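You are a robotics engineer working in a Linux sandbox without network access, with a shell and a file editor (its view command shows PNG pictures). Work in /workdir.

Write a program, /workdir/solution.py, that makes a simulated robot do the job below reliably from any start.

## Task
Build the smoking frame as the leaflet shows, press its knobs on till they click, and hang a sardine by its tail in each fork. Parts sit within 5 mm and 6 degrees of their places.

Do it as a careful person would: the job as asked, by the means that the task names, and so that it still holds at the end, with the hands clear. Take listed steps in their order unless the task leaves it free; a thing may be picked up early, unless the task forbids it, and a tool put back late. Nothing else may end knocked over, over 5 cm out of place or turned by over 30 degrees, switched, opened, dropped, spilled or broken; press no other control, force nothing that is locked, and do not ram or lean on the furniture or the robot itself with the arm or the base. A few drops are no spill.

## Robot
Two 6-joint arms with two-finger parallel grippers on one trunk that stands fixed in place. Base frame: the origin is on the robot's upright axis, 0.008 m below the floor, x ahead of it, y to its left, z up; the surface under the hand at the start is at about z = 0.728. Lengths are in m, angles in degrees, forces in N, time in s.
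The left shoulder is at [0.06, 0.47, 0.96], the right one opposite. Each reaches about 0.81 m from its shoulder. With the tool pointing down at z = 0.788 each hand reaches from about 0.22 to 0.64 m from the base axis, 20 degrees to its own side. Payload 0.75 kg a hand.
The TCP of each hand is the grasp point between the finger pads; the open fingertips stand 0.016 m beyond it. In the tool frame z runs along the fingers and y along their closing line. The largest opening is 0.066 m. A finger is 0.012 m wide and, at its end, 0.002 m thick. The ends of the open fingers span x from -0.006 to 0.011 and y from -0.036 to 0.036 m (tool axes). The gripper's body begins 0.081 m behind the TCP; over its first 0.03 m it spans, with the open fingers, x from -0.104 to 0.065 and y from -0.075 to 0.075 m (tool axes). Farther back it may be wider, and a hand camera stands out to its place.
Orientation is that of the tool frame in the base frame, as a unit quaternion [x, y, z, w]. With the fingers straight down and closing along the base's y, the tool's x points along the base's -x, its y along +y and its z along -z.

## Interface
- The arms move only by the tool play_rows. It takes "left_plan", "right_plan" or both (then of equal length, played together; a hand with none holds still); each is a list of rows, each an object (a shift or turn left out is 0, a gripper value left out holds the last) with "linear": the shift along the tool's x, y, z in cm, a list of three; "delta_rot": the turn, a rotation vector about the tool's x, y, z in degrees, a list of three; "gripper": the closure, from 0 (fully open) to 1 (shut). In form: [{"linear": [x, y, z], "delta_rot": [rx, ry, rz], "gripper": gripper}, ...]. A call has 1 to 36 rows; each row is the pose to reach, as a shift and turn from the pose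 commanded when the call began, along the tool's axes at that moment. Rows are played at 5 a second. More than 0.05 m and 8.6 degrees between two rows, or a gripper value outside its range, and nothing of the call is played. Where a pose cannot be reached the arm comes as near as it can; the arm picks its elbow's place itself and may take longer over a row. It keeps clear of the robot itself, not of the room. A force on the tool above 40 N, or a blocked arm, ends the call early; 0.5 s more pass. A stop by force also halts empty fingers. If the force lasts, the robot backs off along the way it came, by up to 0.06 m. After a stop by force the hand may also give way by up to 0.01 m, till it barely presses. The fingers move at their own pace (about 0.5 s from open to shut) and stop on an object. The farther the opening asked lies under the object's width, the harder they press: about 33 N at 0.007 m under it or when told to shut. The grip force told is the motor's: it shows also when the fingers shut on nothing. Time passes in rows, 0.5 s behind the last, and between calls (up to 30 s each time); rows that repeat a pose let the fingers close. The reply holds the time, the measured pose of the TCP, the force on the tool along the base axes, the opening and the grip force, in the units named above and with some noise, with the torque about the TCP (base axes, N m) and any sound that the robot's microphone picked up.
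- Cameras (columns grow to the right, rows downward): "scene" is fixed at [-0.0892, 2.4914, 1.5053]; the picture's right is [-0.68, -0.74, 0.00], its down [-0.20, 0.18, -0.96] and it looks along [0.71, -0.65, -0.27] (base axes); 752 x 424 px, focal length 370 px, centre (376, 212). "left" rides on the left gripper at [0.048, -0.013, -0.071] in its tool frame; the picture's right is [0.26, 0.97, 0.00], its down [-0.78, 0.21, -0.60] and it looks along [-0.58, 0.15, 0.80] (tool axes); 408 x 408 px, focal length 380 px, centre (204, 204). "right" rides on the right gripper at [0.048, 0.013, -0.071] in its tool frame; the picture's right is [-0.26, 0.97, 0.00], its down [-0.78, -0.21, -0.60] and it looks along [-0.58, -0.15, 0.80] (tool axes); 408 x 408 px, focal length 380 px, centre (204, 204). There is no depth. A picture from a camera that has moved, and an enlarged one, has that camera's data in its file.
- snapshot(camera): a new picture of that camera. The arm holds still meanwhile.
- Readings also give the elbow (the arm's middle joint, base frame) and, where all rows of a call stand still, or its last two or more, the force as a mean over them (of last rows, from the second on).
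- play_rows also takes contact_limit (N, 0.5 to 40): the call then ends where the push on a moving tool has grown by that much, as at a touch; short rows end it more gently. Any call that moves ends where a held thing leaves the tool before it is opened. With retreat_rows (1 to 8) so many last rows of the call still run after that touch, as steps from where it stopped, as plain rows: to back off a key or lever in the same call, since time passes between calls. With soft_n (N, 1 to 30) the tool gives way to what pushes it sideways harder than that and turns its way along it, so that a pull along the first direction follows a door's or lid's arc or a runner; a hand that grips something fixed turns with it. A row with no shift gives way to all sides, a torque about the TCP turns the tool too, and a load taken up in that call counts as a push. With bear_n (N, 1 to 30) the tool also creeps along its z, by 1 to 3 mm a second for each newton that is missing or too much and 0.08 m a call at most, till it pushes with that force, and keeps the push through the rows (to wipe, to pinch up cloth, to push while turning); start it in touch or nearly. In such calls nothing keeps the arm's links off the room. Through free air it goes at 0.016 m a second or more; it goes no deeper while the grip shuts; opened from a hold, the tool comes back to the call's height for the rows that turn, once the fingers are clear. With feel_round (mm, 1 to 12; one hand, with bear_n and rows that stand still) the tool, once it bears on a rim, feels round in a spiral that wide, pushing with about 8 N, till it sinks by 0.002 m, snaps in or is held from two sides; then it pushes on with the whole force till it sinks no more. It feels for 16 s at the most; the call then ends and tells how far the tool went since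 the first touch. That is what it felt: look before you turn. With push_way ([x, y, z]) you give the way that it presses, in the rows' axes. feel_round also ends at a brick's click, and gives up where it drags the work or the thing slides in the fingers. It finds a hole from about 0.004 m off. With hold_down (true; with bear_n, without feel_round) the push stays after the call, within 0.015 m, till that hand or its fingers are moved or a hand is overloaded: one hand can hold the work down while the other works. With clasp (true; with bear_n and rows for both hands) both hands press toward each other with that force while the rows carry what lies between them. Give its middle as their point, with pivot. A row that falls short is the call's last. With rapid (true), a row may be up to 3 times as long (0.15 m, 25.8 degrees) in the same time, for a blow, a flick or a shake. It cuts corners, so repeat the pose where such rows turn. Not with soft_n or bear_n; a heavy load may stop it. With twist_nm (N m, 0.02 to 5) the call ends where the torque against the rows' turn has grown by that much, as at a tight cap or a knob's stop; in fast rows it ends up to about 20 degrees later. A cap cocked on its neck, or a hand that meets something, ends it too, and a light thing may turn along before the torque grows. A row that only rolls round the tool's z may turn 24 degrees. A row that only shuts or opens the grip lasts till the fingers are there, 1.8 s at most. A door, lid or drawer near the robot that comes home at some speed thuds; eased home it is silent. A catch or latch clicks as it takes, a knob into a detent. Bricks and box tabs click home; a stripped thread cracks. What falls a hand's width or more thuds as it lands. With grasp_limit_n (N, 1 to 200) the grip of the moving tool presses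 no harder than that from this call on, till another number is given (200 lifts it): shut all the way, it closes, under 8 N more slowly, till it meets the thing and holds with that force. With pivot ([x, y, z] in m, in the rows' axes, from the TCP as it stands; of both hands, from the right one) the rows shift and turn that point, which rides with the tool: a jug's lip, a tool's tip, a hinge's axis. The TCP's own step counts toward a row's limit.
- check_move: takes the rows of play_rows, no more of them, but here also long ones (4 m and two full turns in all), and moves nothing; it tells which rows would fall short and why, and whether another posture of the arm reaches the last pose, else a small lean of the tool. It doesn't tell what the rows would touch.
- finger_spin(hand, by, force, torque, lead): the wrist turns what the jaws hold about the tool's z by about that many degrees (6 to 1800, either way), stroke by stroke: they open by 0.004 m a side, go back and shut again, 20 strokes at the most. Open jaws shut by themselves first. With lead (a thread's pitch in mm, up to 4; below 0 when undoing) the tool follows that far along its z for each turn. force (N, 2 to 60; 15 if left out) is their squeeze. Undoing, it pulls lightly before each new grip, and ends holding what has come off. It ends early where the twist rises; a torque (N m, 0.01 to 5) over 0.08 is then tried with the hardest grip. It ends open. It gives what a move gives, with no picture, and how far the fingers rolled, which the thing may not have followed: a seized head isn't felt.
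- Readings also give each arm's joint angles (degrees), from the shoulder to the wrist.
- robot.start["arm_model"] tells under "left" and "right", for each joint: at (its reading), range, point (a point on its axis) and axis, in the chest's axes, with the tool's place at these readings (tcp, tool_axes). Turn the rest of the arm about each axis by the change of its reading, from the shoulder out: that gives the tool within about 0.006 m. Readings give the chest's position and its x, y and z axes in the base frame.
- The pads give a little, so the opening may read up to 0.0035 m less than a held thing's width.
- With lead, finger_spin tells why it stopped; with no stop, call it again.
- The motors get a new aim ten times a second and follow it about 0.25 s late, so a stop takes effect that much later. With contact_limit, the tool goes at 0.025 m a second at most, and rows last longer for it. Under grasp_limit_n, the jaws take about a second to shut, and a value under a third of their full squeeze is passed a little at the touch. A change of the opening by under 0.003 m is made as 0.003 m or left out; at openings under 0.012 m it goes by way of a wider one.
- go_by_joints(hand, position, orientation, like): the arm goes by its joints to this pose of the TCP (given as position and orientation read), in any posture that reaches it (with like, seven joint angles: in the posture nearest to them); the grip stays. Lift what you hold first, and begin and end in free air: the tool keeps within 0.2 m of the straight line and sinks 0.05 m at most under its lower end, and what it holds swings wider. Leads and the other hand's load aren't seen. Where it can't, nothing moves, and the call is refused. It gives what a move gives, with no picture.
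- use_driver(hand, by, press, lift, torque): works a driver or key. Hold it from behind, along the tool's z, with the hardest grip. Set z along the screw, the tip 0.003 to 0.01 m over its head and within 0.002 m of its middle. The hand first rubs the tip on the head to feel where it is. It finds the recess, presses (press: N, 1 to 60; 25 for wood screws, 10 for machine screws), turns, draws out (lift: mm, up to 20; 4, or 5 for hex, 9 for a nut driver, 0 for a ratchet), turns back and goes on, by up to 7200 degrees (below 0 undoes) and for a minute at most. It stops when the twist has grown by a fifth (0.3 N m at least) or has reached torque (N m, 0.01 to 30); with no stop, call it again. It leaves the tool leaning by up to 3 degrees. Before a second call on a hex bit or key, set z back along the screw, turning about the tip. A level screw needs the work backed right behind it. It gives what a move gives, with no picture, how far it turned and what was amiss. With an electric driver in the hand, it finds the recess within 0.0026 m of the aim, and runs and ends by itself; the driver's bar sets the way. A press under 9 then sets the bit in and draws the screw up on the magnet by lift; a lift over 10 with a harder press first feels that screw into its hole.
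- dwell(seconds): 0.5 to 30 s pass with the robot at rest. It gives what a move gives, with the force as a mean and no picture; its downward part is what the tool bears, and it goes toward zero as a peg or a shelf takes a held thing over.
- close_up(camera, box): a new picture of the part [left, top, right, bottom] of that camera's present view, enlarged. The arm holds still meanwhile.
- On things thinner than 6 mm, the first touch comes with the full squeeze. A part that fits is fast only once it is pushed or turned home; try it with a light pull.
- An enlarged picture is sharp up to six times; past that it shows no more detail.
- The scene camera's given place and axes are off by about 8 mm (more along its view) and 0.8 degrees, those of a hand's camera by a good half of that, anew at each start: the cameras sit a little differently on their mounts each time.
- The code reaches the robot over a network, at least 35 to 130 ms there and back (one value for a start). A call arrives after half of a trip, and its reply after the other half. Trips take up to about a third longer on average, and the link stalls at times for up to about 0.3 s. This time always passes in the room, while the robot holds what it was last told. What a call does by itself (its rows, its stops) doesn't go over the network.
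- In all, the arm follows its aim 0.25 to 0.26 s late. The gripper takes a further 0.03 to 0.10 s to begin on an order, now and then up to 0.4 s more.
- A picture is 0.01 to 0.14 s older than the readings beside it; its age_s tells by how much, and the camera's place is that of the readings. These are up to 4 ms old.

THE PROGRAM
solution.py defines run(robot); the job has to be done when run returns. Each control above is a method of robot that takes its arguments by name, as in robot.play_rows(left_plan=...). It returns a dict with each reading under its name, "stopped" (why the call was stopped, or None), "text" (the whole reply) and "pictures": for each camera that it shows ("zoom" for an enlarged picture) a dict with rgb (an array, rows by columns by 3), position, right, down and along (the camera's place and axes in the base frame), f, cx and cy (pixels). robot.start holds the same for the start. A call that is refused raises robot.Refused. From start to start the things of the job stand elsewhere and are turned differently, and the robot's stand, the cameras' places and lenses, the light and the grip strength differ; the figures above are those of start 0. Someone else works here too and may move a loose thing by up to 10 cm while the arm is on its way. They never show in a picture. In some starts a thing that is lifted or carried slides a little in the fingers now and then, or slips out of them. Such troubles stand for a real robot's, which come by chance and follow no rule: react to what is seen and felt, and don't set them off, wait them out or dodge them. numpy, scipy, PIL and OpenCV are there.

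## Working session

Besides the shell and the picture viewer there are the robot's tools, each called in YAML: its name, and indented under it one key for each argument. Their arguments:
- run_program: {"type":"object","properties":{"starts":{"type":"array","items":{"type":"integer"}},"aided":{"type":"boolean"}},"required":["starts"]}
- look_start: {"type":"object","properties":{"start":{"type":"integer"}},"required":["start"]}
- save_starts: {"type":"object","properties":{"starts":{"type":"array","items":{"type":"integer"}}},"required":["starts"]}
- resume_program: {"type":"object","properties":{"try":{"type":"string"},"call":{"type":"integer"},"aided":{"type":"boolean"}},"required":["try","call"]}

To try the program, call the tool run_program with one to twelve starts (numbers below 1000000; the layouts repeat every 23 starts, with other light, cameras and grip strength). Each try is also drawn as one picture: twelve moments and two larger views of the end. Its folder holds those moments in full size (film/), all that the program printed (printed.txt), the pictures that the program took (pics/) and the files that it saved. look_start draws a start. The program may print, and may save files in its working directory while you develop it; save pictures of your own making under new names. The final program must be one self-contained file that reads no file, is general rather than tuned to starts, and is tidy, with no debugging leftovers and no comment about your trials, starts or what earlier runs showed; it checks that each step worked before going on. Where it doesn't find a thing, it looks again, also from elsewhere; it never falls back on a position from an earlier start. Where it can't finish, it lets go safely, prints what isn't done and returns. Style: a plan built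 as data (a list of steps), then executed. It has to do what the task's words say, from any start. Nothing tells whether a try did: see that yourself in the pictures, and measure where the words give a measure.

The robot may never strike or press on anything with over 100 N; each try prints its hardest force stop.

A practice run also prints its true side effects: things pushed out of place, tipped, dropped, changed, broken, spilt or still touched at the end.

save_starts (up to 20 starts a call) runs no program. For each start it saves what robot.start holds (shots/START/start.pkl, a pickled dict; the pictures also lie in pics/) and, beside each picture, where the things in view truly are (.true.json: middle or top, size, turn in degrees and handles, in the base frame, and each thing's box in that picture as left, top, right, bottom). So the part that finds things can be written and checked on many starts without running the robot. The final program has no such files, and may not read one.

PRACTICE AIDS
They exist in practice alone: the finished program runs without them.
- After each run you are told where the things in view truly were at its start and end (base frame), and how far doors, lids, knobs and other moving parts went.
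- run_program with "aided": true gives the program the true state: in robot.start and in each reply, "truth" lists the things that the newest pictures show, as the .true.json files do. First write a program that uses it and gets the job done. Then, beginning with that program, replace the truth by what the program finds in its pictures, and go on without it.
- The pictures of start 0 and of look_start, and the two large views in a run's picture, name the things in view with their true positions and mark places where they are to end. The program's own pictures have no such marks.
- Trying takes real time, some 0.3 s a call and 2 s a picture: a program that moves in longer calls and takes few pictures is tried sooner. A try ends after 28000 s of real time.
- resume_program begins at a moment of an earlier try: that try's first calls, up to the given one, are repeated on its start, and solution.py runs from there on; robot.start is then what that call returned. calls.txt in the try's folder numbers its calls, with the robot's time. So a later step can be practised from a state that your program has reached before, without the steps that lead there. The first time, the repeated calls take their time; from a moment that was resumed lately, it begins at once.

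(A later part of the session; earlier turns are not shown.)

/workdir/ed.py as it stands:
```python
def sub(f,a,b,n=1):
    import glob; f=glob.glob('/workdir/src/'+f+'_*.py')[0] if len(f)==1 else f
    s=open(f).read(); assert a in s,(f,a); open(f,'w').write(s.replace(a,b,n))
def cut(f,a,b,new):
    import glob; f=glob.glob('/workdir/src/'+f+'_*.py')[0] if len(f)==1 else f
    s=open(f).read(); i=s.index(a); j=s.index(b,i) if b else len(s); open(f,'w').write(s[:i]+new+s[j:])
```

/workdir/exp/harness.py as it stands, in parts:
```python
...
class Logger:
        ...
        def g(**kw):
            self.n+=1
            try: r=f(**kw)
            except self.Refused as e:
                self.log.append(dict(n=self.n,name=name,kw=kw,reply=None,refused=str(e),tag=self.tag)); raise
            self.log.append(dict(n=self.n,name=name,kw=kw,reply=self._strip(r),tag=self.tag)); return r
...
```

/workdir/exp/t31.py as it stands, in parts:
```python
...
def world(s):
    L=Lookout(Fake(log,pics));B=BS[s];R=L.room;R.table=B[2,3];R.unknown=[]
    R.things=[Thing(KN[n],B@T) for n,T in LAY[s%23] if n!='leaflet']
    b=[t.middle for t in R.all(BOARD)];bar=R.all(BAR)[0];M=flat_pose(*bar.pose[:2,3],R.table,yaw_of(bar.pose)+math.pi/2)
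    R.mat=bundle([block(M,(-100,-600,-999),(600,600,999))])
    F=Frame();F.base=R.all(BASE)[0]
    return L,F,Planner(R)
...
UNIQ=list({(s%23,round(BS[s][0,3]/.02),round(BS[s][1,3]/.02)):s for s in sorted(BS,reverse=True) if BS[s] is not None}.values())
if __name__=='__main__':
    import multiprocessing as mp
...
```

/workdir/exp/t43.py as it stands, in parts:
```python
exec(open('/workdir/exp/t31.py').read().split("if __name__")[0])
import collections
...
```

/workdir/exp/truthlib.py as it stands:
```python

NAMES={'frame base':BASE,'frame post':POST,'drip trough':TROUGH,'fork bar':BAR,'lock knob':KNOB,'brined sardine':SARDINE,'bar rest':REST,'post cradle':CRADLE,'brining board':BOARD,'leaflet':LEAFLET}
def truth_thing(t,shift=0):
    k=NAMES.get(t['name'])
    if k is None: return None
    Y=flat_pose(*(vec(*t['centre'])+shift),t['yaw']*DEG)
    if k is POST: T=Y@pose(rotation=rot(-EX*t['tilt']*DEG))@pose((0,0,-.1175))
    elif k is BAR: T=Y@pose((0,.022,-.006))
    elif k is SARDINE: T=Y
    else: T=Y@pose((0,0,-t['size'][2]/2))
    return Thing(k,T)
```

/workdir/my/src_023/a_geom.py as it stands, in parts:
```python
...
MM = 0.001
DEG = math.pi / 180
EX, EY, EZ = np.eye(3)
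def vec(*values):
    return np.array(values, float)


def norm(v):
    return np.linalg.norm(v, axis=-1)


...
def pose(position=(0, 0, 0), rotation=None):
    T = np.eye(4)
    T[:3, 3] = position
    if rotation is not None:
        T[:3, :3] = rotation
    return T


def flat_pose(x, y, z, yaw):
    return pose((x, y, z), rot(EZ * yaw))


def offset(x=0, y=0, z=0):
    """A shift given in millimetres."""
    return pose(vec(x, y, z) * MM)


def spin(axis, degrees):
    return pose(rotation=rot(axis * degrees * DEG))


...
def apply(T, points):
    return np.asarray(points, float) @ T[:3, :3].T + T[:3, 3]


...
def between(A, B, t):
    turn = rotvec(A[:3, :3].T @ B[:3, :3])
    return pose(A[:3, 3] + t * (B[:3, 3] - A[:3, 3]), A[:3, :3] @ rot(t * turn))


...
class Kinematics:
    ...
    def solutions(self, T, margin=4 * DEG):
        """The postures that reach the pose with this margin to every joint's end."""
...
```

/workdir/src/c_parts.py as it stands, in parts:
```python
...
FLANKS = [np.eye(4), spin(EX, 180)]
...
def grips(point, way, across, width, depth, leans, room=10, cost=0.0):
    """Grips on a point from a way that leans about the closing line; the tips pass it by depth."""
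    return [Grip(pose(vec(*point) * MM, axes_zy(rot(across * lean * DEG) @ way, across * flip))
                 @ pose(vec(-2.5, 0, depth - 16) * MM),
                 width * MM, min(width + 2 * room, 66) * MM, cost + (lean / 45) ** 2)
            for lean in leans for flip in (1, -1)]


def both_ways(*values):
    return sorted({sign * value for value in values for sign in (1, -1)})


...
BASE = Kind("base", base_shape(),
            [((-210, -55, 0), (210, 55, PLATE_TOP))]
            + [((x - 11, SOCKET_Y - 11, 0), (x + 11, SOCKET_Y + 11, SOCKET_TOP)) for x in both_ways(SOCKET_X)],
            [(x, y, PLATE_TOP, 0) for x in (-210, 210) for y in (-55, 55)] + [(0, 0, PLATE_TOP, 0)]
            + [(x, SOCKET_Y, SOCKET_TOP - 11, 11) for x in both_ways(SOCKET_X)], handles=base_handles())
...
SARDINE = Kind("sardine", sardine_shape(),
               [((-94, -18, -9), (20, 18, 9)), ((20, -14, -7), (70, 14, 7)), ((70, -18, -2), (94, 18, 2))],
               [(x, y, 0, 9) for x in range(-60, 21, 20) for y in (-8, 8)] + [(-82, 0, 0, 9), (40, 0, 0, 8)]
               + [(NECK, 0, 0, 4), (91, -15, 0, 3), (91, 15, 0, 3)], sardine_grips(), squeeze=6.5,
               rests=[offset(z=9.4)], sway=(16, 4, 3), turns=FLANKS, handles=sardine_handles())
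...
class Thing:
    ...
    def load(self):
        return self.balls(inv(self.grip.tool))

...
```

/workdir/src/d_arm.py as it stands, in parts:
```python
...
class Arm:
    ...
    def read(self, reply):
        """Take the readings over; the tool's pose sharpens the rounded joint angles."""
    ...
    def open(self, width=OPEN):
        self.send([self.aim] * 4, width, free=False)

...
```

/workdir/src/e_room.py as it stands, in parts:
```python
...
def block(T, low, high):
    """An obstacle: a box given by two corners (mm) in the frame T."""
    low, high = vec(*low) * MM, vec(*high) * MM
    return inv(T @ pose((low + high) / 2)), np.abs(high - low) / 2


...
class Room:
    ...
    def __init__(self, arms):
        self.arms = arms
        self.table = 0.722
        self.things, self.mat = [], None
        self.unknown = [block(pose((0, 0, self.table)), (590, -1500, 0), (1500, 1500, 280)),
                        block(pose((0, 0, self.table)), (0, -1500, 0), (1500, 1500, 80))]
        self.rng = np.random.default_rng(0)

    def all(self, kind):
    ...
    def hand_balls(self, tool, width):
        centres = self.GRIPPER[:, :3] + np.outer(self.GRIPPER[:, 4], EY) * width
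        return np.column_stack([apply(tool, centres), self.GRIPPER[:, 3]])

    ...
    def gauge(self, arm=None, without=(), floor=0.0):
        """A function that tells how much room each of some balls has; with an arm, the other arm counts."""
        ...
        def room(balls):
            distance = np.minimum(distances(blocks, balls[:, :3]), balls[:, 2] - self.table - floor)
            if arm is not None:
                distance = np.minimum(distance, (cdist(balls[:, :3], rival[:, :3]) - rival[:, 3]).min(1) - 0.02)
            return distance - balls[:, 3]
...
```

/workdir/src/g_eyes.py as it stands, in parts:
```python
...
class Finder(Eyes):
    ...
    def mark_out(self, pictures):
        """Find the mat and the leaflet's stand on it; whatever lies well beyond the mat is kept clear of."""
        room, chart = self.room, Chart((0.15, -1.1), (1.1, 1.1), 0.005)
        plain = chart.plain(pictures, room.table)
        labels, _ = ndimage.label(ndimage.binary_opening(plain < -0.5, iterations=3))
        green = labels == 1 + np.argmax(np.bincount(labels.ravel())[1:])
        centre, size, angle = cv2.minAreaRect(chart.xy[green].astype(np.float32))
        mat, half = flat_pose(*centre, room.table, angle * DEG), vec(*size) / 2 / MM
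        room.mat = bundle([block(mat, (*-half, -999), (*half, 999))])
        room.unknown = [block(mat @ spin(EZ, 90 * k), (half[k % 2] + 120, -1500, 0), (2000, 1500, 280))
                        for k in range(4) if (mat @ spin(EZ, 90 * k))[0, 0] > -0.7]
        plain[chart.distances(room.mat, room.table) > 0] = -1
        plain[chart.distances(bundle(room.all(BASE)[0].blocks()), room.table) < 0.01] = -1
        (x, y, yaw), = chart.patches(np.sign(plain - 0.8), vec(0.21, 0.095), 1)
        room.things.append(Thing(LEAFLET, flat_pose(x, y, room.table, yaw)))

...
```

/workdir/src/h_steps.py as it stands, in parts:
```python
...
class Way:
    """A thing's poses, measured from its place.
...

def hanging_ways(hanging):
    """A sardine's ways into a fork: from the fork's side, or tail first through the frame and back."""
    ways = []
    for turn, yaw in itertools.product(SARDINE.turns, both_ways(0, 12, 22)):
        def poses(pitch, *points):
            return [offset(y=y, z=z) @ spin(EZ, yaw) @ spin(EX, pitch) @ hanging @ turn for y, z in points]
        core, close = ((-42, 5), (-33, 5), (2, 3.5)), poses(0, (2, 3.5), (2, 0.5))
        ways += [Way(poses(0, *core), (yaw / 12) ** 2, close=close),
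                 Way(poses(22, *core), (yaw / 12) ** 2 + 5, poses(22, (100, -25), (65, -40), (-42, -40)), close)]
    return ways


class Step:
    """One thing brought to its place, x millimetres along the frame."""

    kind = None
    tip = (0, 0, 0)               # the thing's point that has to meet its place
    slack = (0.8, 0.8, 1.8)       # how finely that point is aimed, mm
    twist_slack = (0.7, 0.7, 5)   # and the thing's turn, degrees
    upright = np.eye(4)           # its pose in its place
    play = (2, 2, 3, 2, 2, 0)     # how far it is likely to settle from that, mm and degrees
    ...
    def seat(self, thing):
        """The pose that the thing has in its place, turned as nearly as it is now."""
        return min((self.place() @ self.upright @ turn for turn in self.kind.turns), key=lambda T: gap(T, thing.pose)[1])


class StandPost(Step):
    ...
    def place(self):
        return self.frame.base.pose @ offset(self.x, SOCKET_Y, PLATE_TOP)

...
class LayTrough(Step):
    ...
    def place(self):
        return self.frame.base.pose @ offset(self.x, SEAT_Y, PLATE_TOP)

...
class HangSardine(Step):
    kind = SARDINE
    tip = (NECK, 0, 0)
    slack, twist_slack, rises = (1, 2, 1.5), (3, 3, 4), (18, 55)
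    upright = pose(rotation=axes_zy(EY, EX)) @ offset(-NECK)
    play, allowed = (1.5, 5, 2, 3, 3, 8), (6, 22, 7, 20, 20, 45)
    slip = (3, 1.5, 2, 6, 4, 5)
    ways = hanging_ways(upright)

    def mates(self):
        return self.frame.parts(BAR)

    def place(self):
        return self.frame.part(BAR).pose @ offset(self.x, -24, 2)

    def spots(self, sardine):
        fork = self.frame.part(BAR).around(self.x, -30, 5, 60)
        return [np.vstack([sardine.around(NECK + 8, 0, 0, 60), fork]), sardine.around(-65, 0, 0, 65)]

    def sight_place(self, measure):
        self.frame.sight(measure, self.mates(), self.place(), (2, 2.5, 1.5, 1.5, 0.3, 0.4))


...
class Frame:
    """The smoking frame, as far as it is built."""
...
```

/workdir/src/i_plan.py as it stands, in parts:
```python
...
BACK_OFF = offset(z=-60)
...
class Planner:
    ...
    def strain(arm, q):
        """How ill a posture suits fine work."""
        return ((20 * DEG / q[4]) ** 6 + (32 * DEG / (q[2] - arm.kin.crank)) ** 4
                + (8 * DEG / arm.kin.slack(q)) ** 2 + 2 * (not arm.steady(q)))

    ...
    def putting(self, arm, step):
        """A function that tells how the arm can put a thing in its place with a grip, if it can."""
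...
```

View /workdir/my/a.png

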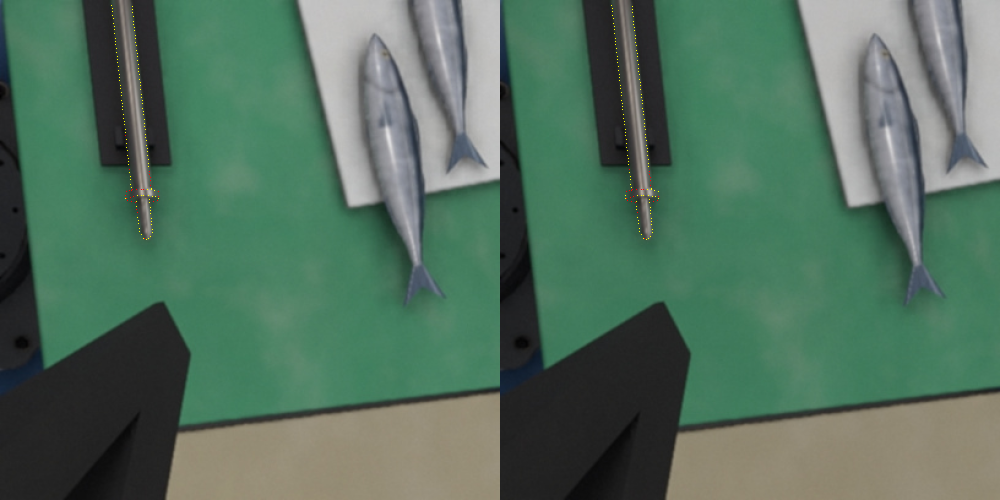

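```bash
cd /workdir && python3 - <<'E'
import json,glob,collections,numpy as np
D=collections.defaultdict(list)
for f in glob.glob('shots/*/pics/*.true.json')+glob.glob('shots/*/*.true.json'):
    j=json.load(open(f));T=j if isinstance(j,list) else j.get('things',j)
    for t in T: D[t['name']].append(list(t['centre'])+list(t['size']))
for k,v in D.items():
    v=np.array(v);print(k,len(v),v[:,:3].min(0),v[:,:3].max(0),v[0,3:])
E
python3 - <<'E'
import cv2,numpy as np,glob
ims=[]
for s in(18,41,26,10,44,75):
    im=cv2.imread(glob.glob(f'/workdir/shots/{s}/pics/*scene.png')[0]);im=im[110:400,200:660];cv2.putText(im,str(s),(3,16),0,.6,(255,255,0),2);ims.append(im)
cv2.imwrite('/workdir/my/a.png',np.vstack([np.hstack(ims[:3]),np.hstack(ims[3:])]))
E
```

```text
frame base 249 [ 0.458 -0.523  0.729] [0.675 0.384 0.748] [0.42  0.11  0.037]
frame post 465 [ 0.179 -0.77   0.728] [0.428 0.722 0.747] [0.02  0.02  0.235]
drip trough 498 [ 0.317 -0.512  0.722] [0.774 0.478 0.741] [0.16  0.054 0.024]
fork bar 246 [ 0.219 -0.38   0.73 ] [0.409 0.362 0.749] [0.404 0.069 0.011]
brined sardine 1488 [ 0.314 -0.772  0.72 ] [0.794 0.785 0.749] [0.187 0.036 0.019]
lock knob 465 [ 0.255 -0.648  0.726] [0.527 0.629 0.745] [0.028 0.028 0.031]
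bar rest 168 [ 0.249 -0.28   0.717] [0.429 0.363 0.736] [0.248 0.036 0.014]
post cradle 264 [ 0.224 -0.603  0.719] [0.408 0.629 0.738] [0.16  0.044 0.018]
brining board 111 [ 0.401 -0.514  0.715] [0.571 0.515 0.734] [0.205 0.195 0.01 ]
leaflet 12 [ 0.691 -0.091  0.846] [0.735 0.351 0.851] [0.42  0.193 0.265]
```

View /workdir/my/a.png

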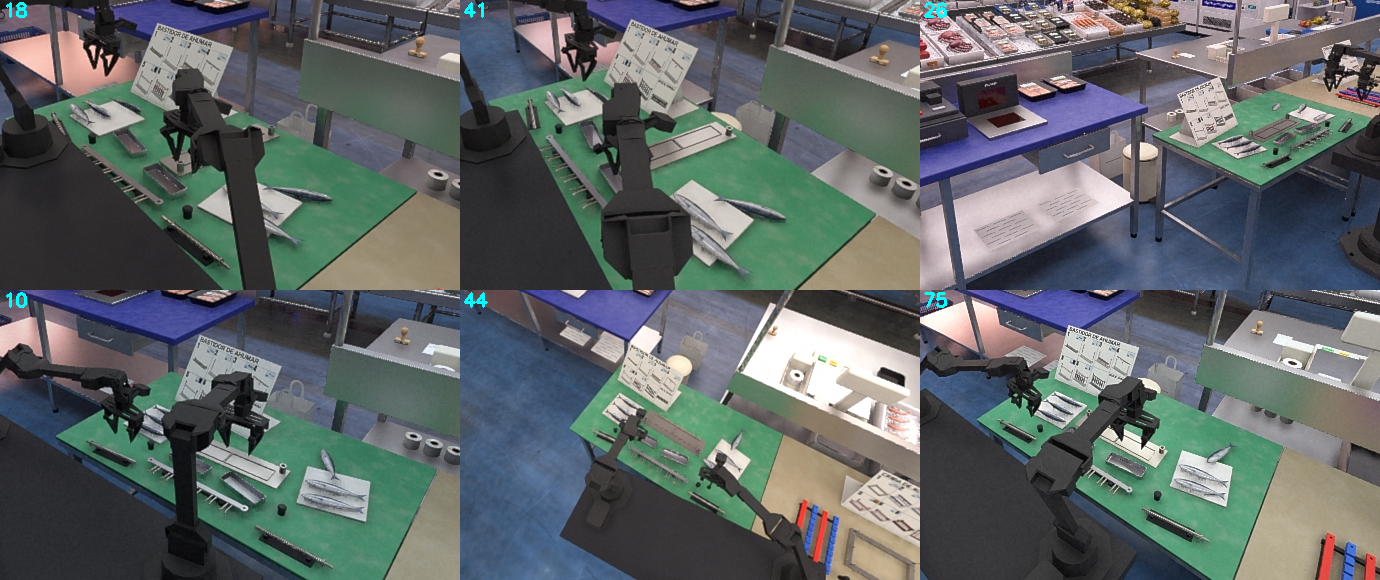

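```bash
cd /workdir && cp -r src my/src_024 && python3 - <<'E'
from ed import *
sub('f','''        room.unknown = [block(mat @ spin(EZ, 90 * k), (half[k % 2] + 120, -1500, 0), (2000, 1500, 280))
                        for k in range(4) if (mat @ spin(EZ, 90 * k))[0, 0] > -0.7]
''','''        (_, right), (far, left) = chart.xy[green].min(0) / MM - 100, chart.xy[green].max(0) / MM + 100
        room.unknown = room.unseen(left, 2000) + room.unseen(-2000, right) + room.unseen(right, left, far)
''')
sub('e','''        self.unknown = [block(pose((0, 0, self.table)), (590, -1500, 0), (1500, 1500, 280)),
                        block(pose((0, 0, self.table)), (0, -1500, 0), (1500, 1500, 80))]
        self.rng = np.random.default_rng(0)
''','''        self.unknown = self.unseen(-2000, 2000)
        self.rng = np.random.default_rng(0)

    def unseen(self, right, left, near=0):
        """Obstacles that stand for an unknown part of the table (mm): low things in front and tall ones behind."""
        return [block(pose(self.table * EZ), (max(x, near), right, 0), (2000, left, height)) for x, height in ((0, 80), (590, 280))]
''')
cut('h','def hanging_ways','class Step','''def hanging_ways(hanging):
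    """A sardine's ways into a fork: from the fork's side, or tail first through the frame and back."""
    ways = []
    for turn, yaw in itertools.product(SARDINE.turns, both_ways(0, 12)):
        def poses(*points):
            return [offset(y=y, z=z) @ spin(EZ, yaw) @ spin(EX, pitch) @ hanging @ turn for y, z, pitch in points]
        close = poses((0, 3.5, 0), (0, 0.5, 0))
        ways.append(Way(poses((-51, 6, 0), (-42, 6, 0), (-4, 3.5, 0)), (yaw / 12) ** 2, close=close))
        ways += [Way(poses((-51, 6, pitch), (-42, 6, pitch), (-8, 4, pitch / 2)), (yaw / 12) ** 2 + pitch / 20,
                     poses((130, 10, pitch), (80, -38, pitch), (-51, -38, pitch)), close) for pitch in (22, 36)]
    return ways


''')
sub('h','offset(self.x, -24, 2)','offset(self.x, -15, 1)')
sub('h','(1.5, 5, 2, 3, 3, 8), (6, 22, 7, 20, 20, 45)','(1.5, 6, 2, 3, 3, 8), (6, 31, 7, 20, 20, 45)')
E
cat > exp/t46.py <<'E'
exec(open('/workdir/exp/t31.py').read().split("def one")[0])
L,F,P=world(1);R=L.room
def cost(a):
    x,y,yaw=a;F=Frame();F.base=Thing(BASE,flat_pose(x,y,R.table,yaw*DEG));R.things=[F.base];cs=[]
    for st in F.steps:
        if st.kind is SARDINE:
            fs=[P.putting(a,st) for a in R.arms];gs=[g for g in SARDINE.grips[:66] if g.cost<.3]
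            cs.append(min([o.cost for f in fs for o in map(f,gs) if o]+[99]))
        t=Thing(st.kind,np.eye(4));t.pose=st.seat(t);st.thing=t;R.things.append(t)
    return max(cs)
if __name__=='__main__':
  import multiprocessing as mp
  with mp.Pool(2) as p:
    for c in map(int,sys.argv[1:]):
      for x in(.38,.42,.46,.5,.54,.58):
        print(x,' | '.join(' '.join(f'{v:2.0f}' for v in p.map(cost,[(x,y,c+d) for d in(-30,-20,-10,0,10,20,30)])) for y in(0,.1,.2,.3)),flush=True)
E
time python3 exp/t46.py -90 90
```

```text
0.38  4  2  1  1  1  2  4 |  4  2  1  1  1  2  5 |  4  2  1  1  1  2  5 |  4  2  2  2  2  2  4
0.42  1  1  1  1  1  1  1 |  1  1  1  1  1  1  1 |  1  1  1  1  1  1  1 |  1  1  1  1  1  1  1
0.46  1  1  1  1  1  1  1 |  1  1  1  1  1  1  1 |  1  1  1  1  1  1  1 |  1  1  1  1  1  1  1
0.5  1  1  1  1  1  1  1 |  0  0  1  1  1  1  1 |  0  0  0  0  1  2  2 |  0  0  0  0  0  0  1
0.54  1  1  1  1  1  1  1 |  0  0  1  1  1  2  2 |  0  0  0  1  1  2  5 |  0  0  0  0  0  1  1
0.58  1  1  3  1  2  1  1 |  0  1  1  2  3 99 99 |  0  0  0  1  2  4 99 |  0  0  0  0  0  1  2
0.38 99 99 99 99 99 99 99 | 99 99 99 99 99 99 99 | 99 99 99 99 99 99 99 | 99 99 99 99 99 99  7
0.42 99 99 99 99 99 99 99 | 99 99 99 99 99 99 99 | 99 99 99 99 99 99 99 | 99 99 99 99 99 99 99
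0.46  9 99 99 99 99 99 99 |  9 99 99 99 99 99 99 | 99 99 99 99 99 99 99 | 99 99 99 99 99 99 99
0.5  7 11  9 99 99 99  9 |  7  9  9 99 99 99  9 | 99 10  9 99 99 99  9 |  9 99 10 99 99 99  8
0.54  9 99  9  9 10 99 10 |  7  7  8  9 99 10 11 |  8  9  9  9  9  8 99 |  9 99 11  9  9  9  8
0.58 99 99  9 11 99 99 99 |  7  7  7 99 99 99 99 |  7  7  7  7  7 99 99 |  8  8  9  8  8  7  8Traceback (most recent call last):
  File "<stdin>", line 2, in <module>
  File "/workdir/ed.py", line 3, in sub
    s=open(f).read(); assert a in s,(f,a); open(f,'w').write(s.replace(a,b,n))
                             ^^^^^^
AssertionError: ('/workdir/src/f_survey.py', '        room.unknown = [block(mat @ spin(EZ, 90 * k), (half[k % 2] + 120, -1500, 0), (2000, 1500, 280))\n                        for k in range(4) if (mat @ spin(EZ, 90 * k))[0, 0] > -0.7]\n')

real	2m26.550s
user	4m16.911s
sys	0m0.184s
```

```bash
cd /workdir && python3 - <<'E'
from ed import *
sub('g','''        room.unknown = [block(mat @ spin(EZ, 90 * k), (half[k % 2] + 120, -1500, 0), (2000, 1500, 280))
                        for k in range(4) if (mat @ spin(EZ, 90 * k))[0, 0] > -0.7]
''','''        (_, right), (far, left) = chart.xy[green].min(0) / MM - 100, chart.xy[green].max(0) / MM + 100
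        room.unknown = room.unseen(left, 2000) + room.unseen(-2000, right) + room.unseen(right, left, far)
''')
sub('e','''        self.unknown = [block(pose((0, 0, self.table)), (590, -1500, 0), (1500, 1500, 280)),
                        block(pose((0, 0, self.table)), (0, -1500, 0), (1500, 1500, 80))]
        self.rng = np.random.default_rng(0)
''','''        self.unknown = self.unseen(-2000, 2000)
        self.rng = np.random.default_rng(0)

    def unseen(self, right, left, near=0):
        """Obstacles that stand for an unknown part of the table (mm): low things in front and tall ones behind."""
        return [block(pose(self.table * EZ), (max(x, near), right, 0), (2000, left, height)) for x, height in ((0, 80), (590, 280))]
''')
cut('h','def hanging_ways','class Step','''def hanging_ways(hanging):
    """A sardine's ways into a fork: from the fork's side, or tail first through the frame and back."""
    ways = []
    for turn, yaw in itertools.product(SARDINE.turns, both_ways(0, 12)):
        def poses(*points):
            return [offset(y=y, z=z) @ spin(EZ, yaw) @ spin(EX, pitch) @ hanging @ turn for y, z, pitch in points]
        close = poses((0, 3.5, 0), (0, 0.5, 0))
        ways.append(Way(poses((-51, 6, 0), (-42, 6, 0), (-4, 3.5, 0)), (yaw / 12) ** 2, close=close))
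        ways += [Way(poses((-51, 6, pitch), (-42, 6, pitch), (-8, 4, pitch / 2)), (yaw / 12) ** 2 + pitch / 20,
                     poses((130, 10, pitch), (80, -38, pitch), (-51, -38, pitch)), close) for pitch in (22, 36)]
    return ways


''')
sub('h','offset(self.x, -24, 2)','offset(self.x, -15, 1)')
sub('h','(1.5, 5, 2, 3, 3, 8), (6, 22, 7, 20, 20, 45)','(1.5, 6, 2, 3, 3, 8), (6, 31, 7, 20, 20, 45)')
E
cat > exp/t47.py <<'E'
exec(open('/workdir/exp/t31.py').read().split("def one")[0])
L,F,P=world(1);R=L.room
x,y,yaw=map(float,sys.argv[1:4]);F=Frame();F.base=Thing(BASE,flat_pose(x,y,R.table,yaw*DEG));R.things=[F.base]
for st in F.steps:
    if st.kind is SARDINE and st.x in map(int,sys.argv[4:]):
        g=R.gauge();a=min(R.arms,key=lambda a:norm(a.kin.shoulder-st.place()[:3,3]));print(st,a.side)
        rows=[]
        for wi,w in enumerate(st.ways):
            if not w.entry: continue
            for gi,G in enumerate(SARDINE.grips[:22]):
                T=[st.place()@p@G.tool for p in w.path];T.append(T[-1]@BACK_OFF)
                if T[0][0,2]<0: continue
                sw=[(g(b)/b[:,3]).min() for b in[R.hand_balls(t,G.opening) for t in T]]
                s=[min([P.strain(a,q) for q in a.kin.solutions(t)]+[99]) for t in T]
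                rows.append((sum(np.minimum(s,10))+20*sum(np.maximum(.5-np.array(sw),0)),f'w{wi%9} slope{math.degrees(math.asin(T[-1][2,2])):3.0f} cam{"up" if T[-1][2,0]>0 else "dn"} '+' '.join(f'{min(v,9):4.1f}' for v in sw)+' | '+' '.join(f'{v:2.0f}' for v in s)))
        for r in sorted(rows)[:7]: print(r[1])
    t=Thing(st.kind,np.eye(4));t.pose=st.seat(t);st.thing=t;R.things.append(t)
E
python3 exp/t47.py .5 .02 77 -145 145 87 29
```

```text
the sardine at -145 mm along the frame right
w2 slope 10 camdn  1.5  0.8  0.7  0.4  1.0  1.2  1.1  1.1 -0.2 |  0  0  0  0  0  0  1  1  2
w1 slope  0 camdn  0.8  0.6  0.1  0.6  0.9  1.5  1.1  1.1 -0.1 |  0  0  0  0  0  0  0  0  0
w1 slope-10 camdn  1.8  1.2 -0.4  0.2  0.3  2.0  1.3  1.3  0.8 |  0  0  0  0  0  0  0  0  0
w1 slope 10 camdn  0.4 -0.3  0.9  0.9  1.1  1.0  1.1  1.1 -0.2 |  0  0  0  0  0  0  1  1  2
w1 slope-20 camup  1.1 -0.0  0.0 -0.3  0.1  0.9  1.2  1.2  1.8 |  0  0  0  0  0  0  0  0  0
w2 slope 20 camdn  0.3  0.2  1.4  1.4  2.0  0.7  0.7  0.6  0.1 |  0  0  0  0  0  0 99 99 99
w2 slope  0 camdn  2.5  1.5  0.2 -0.7  0.0  1.9  1.1  1.1 -0.1 |  0  0  0  0  0  0  0  0  0
the sardine at +145 mm along the frame left
w8 slope 10 camdn  2.0  1.2  0.7  0.4  1.0  2.1  1.0  1.0  0.8 |  0  0  0  0  0  0  0  0  0
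w7 slope  0 camdn  1.7  0.8  0.1  0.5  0.8  2.2  1.2  1.2  0.8 |  0  0  0  0  0  0  0  0  0
w7 slope 10 camdn  0.9 -0.0  0.8  0.8  1.0  2.0  1.0  1.0  0.8 |  0  0  0  0  0  0  0  0  0
w8 slope 20 camdn  1.4  0.3  1.4  1.4  2.0  1.7  0.7  0.6  0.1 |  0  0  0  0  0  0  1  1  2
w7 slope-10 camup  0.7  1.5  0.3 -0.1  0.0  1.8  1.0  1.0  1.3 |  0  0  0  0  0  0  0  0  0
w8 slope  0 camup  1.0  1.1 -0.1 -0.2  0.4  2.5  1.2  1.2  0.7 |  0  0  0  0  0  0  0  0  0
w7 slope  0 camup -0.2  0.7  0.7 -0.1  0.5  2.3  1.2  1.2  0.7 |  0  0  0  0  0  0  0  0  0
the sardine at +87 mm along the frame left
w5 slope 10 camdn  2.0  1.1  0.5  0.5  1.6  1.9  1.2  1.2  0.6 |  0  0  0  0  0  0  0  0  0
w8 slope 10 camdn  2.0  1.1  0.7  0.4  1.0  1.8  1.5  1.4  0.5 |  0  0  0  0  0  0  0  0  0
w5 slope  0 camup  0.9  0.6  0.1  0.4  1.3  2.4  1.3  1.2  0.6 |  0  0  0  0  0  0  0  0  0
w7 slope  0 camdn  1.5  0.7  0.1  0.8  1.1  2.1  1.9  1.8  0.5 |  0  0  0  0  0  0  0  0  0
w5 slope  0 camdn  2.6  2.0  0.3  0.2  0.8  2.5  1.4  1.4  0.6 |  0  0  0  0  0  0  0  0  0
w8 slope 20 camdn  1.3  0.3  1.4  1.4  2.0  1.4  0.7  0.6  0.1 |  0  0  0  0  0  0  1  1  1
w5 slope 20 camdn  1.3  0.3  0.7  0.7  2.0  1.6  0.7  0.6  0.1 |  0  0  0  0  0  0  1  1  3
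the sardine at +29 mm along the frame left
w5 slope 10 camdn  2.0  1.1  0.5  0.5  1.6  1.6  1.2  1.2  0.3 |  0  0  0  0  0  0  0  0  0
w5 slope  0 camdn  2.6  1.9  0.3  0.2  0.8  2.3  1.4  1.4  0.3 |  0  0  0  0  0  0  0  0  0
w5 slope 20 camdn  1.3  0.3  0.7  0.7  2.0  1.3  0.7  0.6  0.1 |  0  0  0  0  0  0  1  1  1
w5 slope  0 camup  0.9  0.1  0.1  0.4  1.3  2.2  1.3  1.2  0.3 |  0  0  0  0  0  0  0  0  0
w5 slope-10 camup  2.0  1.1 -0.8 -0.4  0.4  2.1  1.2  1.2  1.0 |  0  0  0  0  0  0  0  0  0
w5 slope-10 camdn  3.2  2.6 -0.3 -0.7  0.0  2.2  1.1  1.1  1.1 |  0  0  0  0  0  0  0  0  0
w5 slope 10 camup -0.2  0.0  0.6  0.6  1.8  1.6  0.3  0.2 -0.3 |  0  0  0  0  0  0  0  0  0
```

```bash
cd /workdir && cat > exp/t48.py <<'E'
exec(open('/workdir/exp/t31.py').read().split("def one")[0])
L,F,P=world(1);R=L.room
F=Frame();F.base=Thing(BASE,flat_pose(.5,0,R.table,90*DEG));R.things=[F.base];C={}
for st in F.steps:
    if st.kind is SARDINE: C[st.x]=(st,R.gauge())
    t=Thing(st.kind,np.eye(4));t.pose=st.seat(t);st.thing=t;R.things.append(t)
def clear(x,yaw,G,pts,back):
    st,g=C[x];o=[]
    Ts=[st.place()@offset(y=y,z=z)@spin(EZ,yaw)@spin(EX,p)@st.upright@turn@G.tool for turn in FLANKS for y,z,p in pts];Ts=[T for T in Ts if T[0,2]>0]
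    Ts.append(Ts[-1]@back)
    for k,(A,B) in enumerate(zip(Ts,Ts[1:])):
        b=np.vstack([R.hand_balls(between(A,B,t),G.width if k<len(pts)-1 else G.opening) for t in np.linspace(0,1,8)]);o.append(g(b).min()/MM)
    return o
for x,yaws in((29,(0,)),(145,(0,12,20))):
  for yaw in yaws:
    rows=[]
    for G in SARDINE.grips[:66]:
        T=[T for T in[C[x][0].place()@C[x][0].upright@turn@G.tool for turn in FLANKS] if T[0,2]>0][0]
        if abs(T[2,2])>.4: continue
        for p in(22,28,34,40,46):
            z=-9-30*math.cos(p*DEG);y=-51+(6-z)*math.tan(p*DEG)*.8
            o=clear(x,yaw,G,[(110,-10,p),(70,z,p),(y,z,p),(-51,6,p),(-42,6,p),(-8,4,p/2),(0,.5,0)],BACK_OFF)
            rows.append((-min(o)-.1*np.mean(o),f'{x} yaw{yaw} gx{apply(G.tool,vec(2.5,0,10.5)*MM)[0]/MM:.0f} p{p} slope{math.degrees(math.asin(T[2,2])):3.0f} cam{"up" if T[2,0]>0 else "dn"} '+' '.join(f'{v:3.0f}' for v in o)))
    for r in sorted(rows)[:6]: print(r[1])
E
python3 exp/t48.py
```

```text
29 yaw0 gx-35 p46 slope-10 camup  35  15   6   6  15  12   7
29 yaw0 gx0 p34 slope 20 camdn  25  16   5   5  10  12   6
29 yaw0 gx-20 p46 slope 20 camdn  25  31  14  14  19  11   5
29 yaw0 gx-20 p40 slope 20 camdn  23  25  12  12  16  11   5
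29 yaw0 gx-20 p34 slope 20 camdn   9   9  10  10  14  11   5
29 yaw0 gx-35 p34 slope-10 camdn  37   7   4   4  11  12   6
145 yaw0 gx-20 p46 slope 20 camdn  25  23   8   8  12   6   0
145 yaw0 gx0 p34 slope 20 camdn  25   9   1   1   2   6   2
145 yaw0 gx-20 p40 slope 20 camdn  23  17   6   6   9   6   0
145 yaw0 gx-35 p40 slope-10 camdn  46   6   1   1   9   7   0
145 yaw0 gx-35 p46 slope-10 camdn  60   5   0   0   7   7   0
145 yaw0 gx-35 p46 slope-10 camup  35  15   1   1   4   7   0
145 yaw12 gx-20 p22 slope  0 camdn  27  14  11  11  13  12   6
145 yaw12 gx-35 p34 slope 10 camdn  20  29  22  22  23  12   5
145 yaw12 gx-35 p46 slope 10 camdn  25  42  12  12  19  12   5
145 yaw12 gx-35 p40 slope 10 camdn  16  34  17  17  24  12   5
145 yaw12 gx-20 p40 slope 20 camdn  24  29  14  14  18  11   5
145 yaw12 gx-20 p34 slope 10 camdn  30  24   8   8  14  12   5
145 yaw20 gx-35 p34 slope 10 camdn  24  30  18  18  22  16  10
145 yaw20 gx-35 p28 slope  0 camdn  32  16  12  12  18  17  10
145 yaw20 gx-35 p22 slope  0 camdn  14  14  11  17  23  17  10
145 yaw20 gx-20 p28 slope 10 camdn  18  18  13  13  15  16  10
145 yaw20 gx-35 p40 slope 10 camdn  20  38  10  10  17  16  10
145 yaw20 gx-35 p34 slope  0 camdn  28  18   7   7  10  17  10
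```

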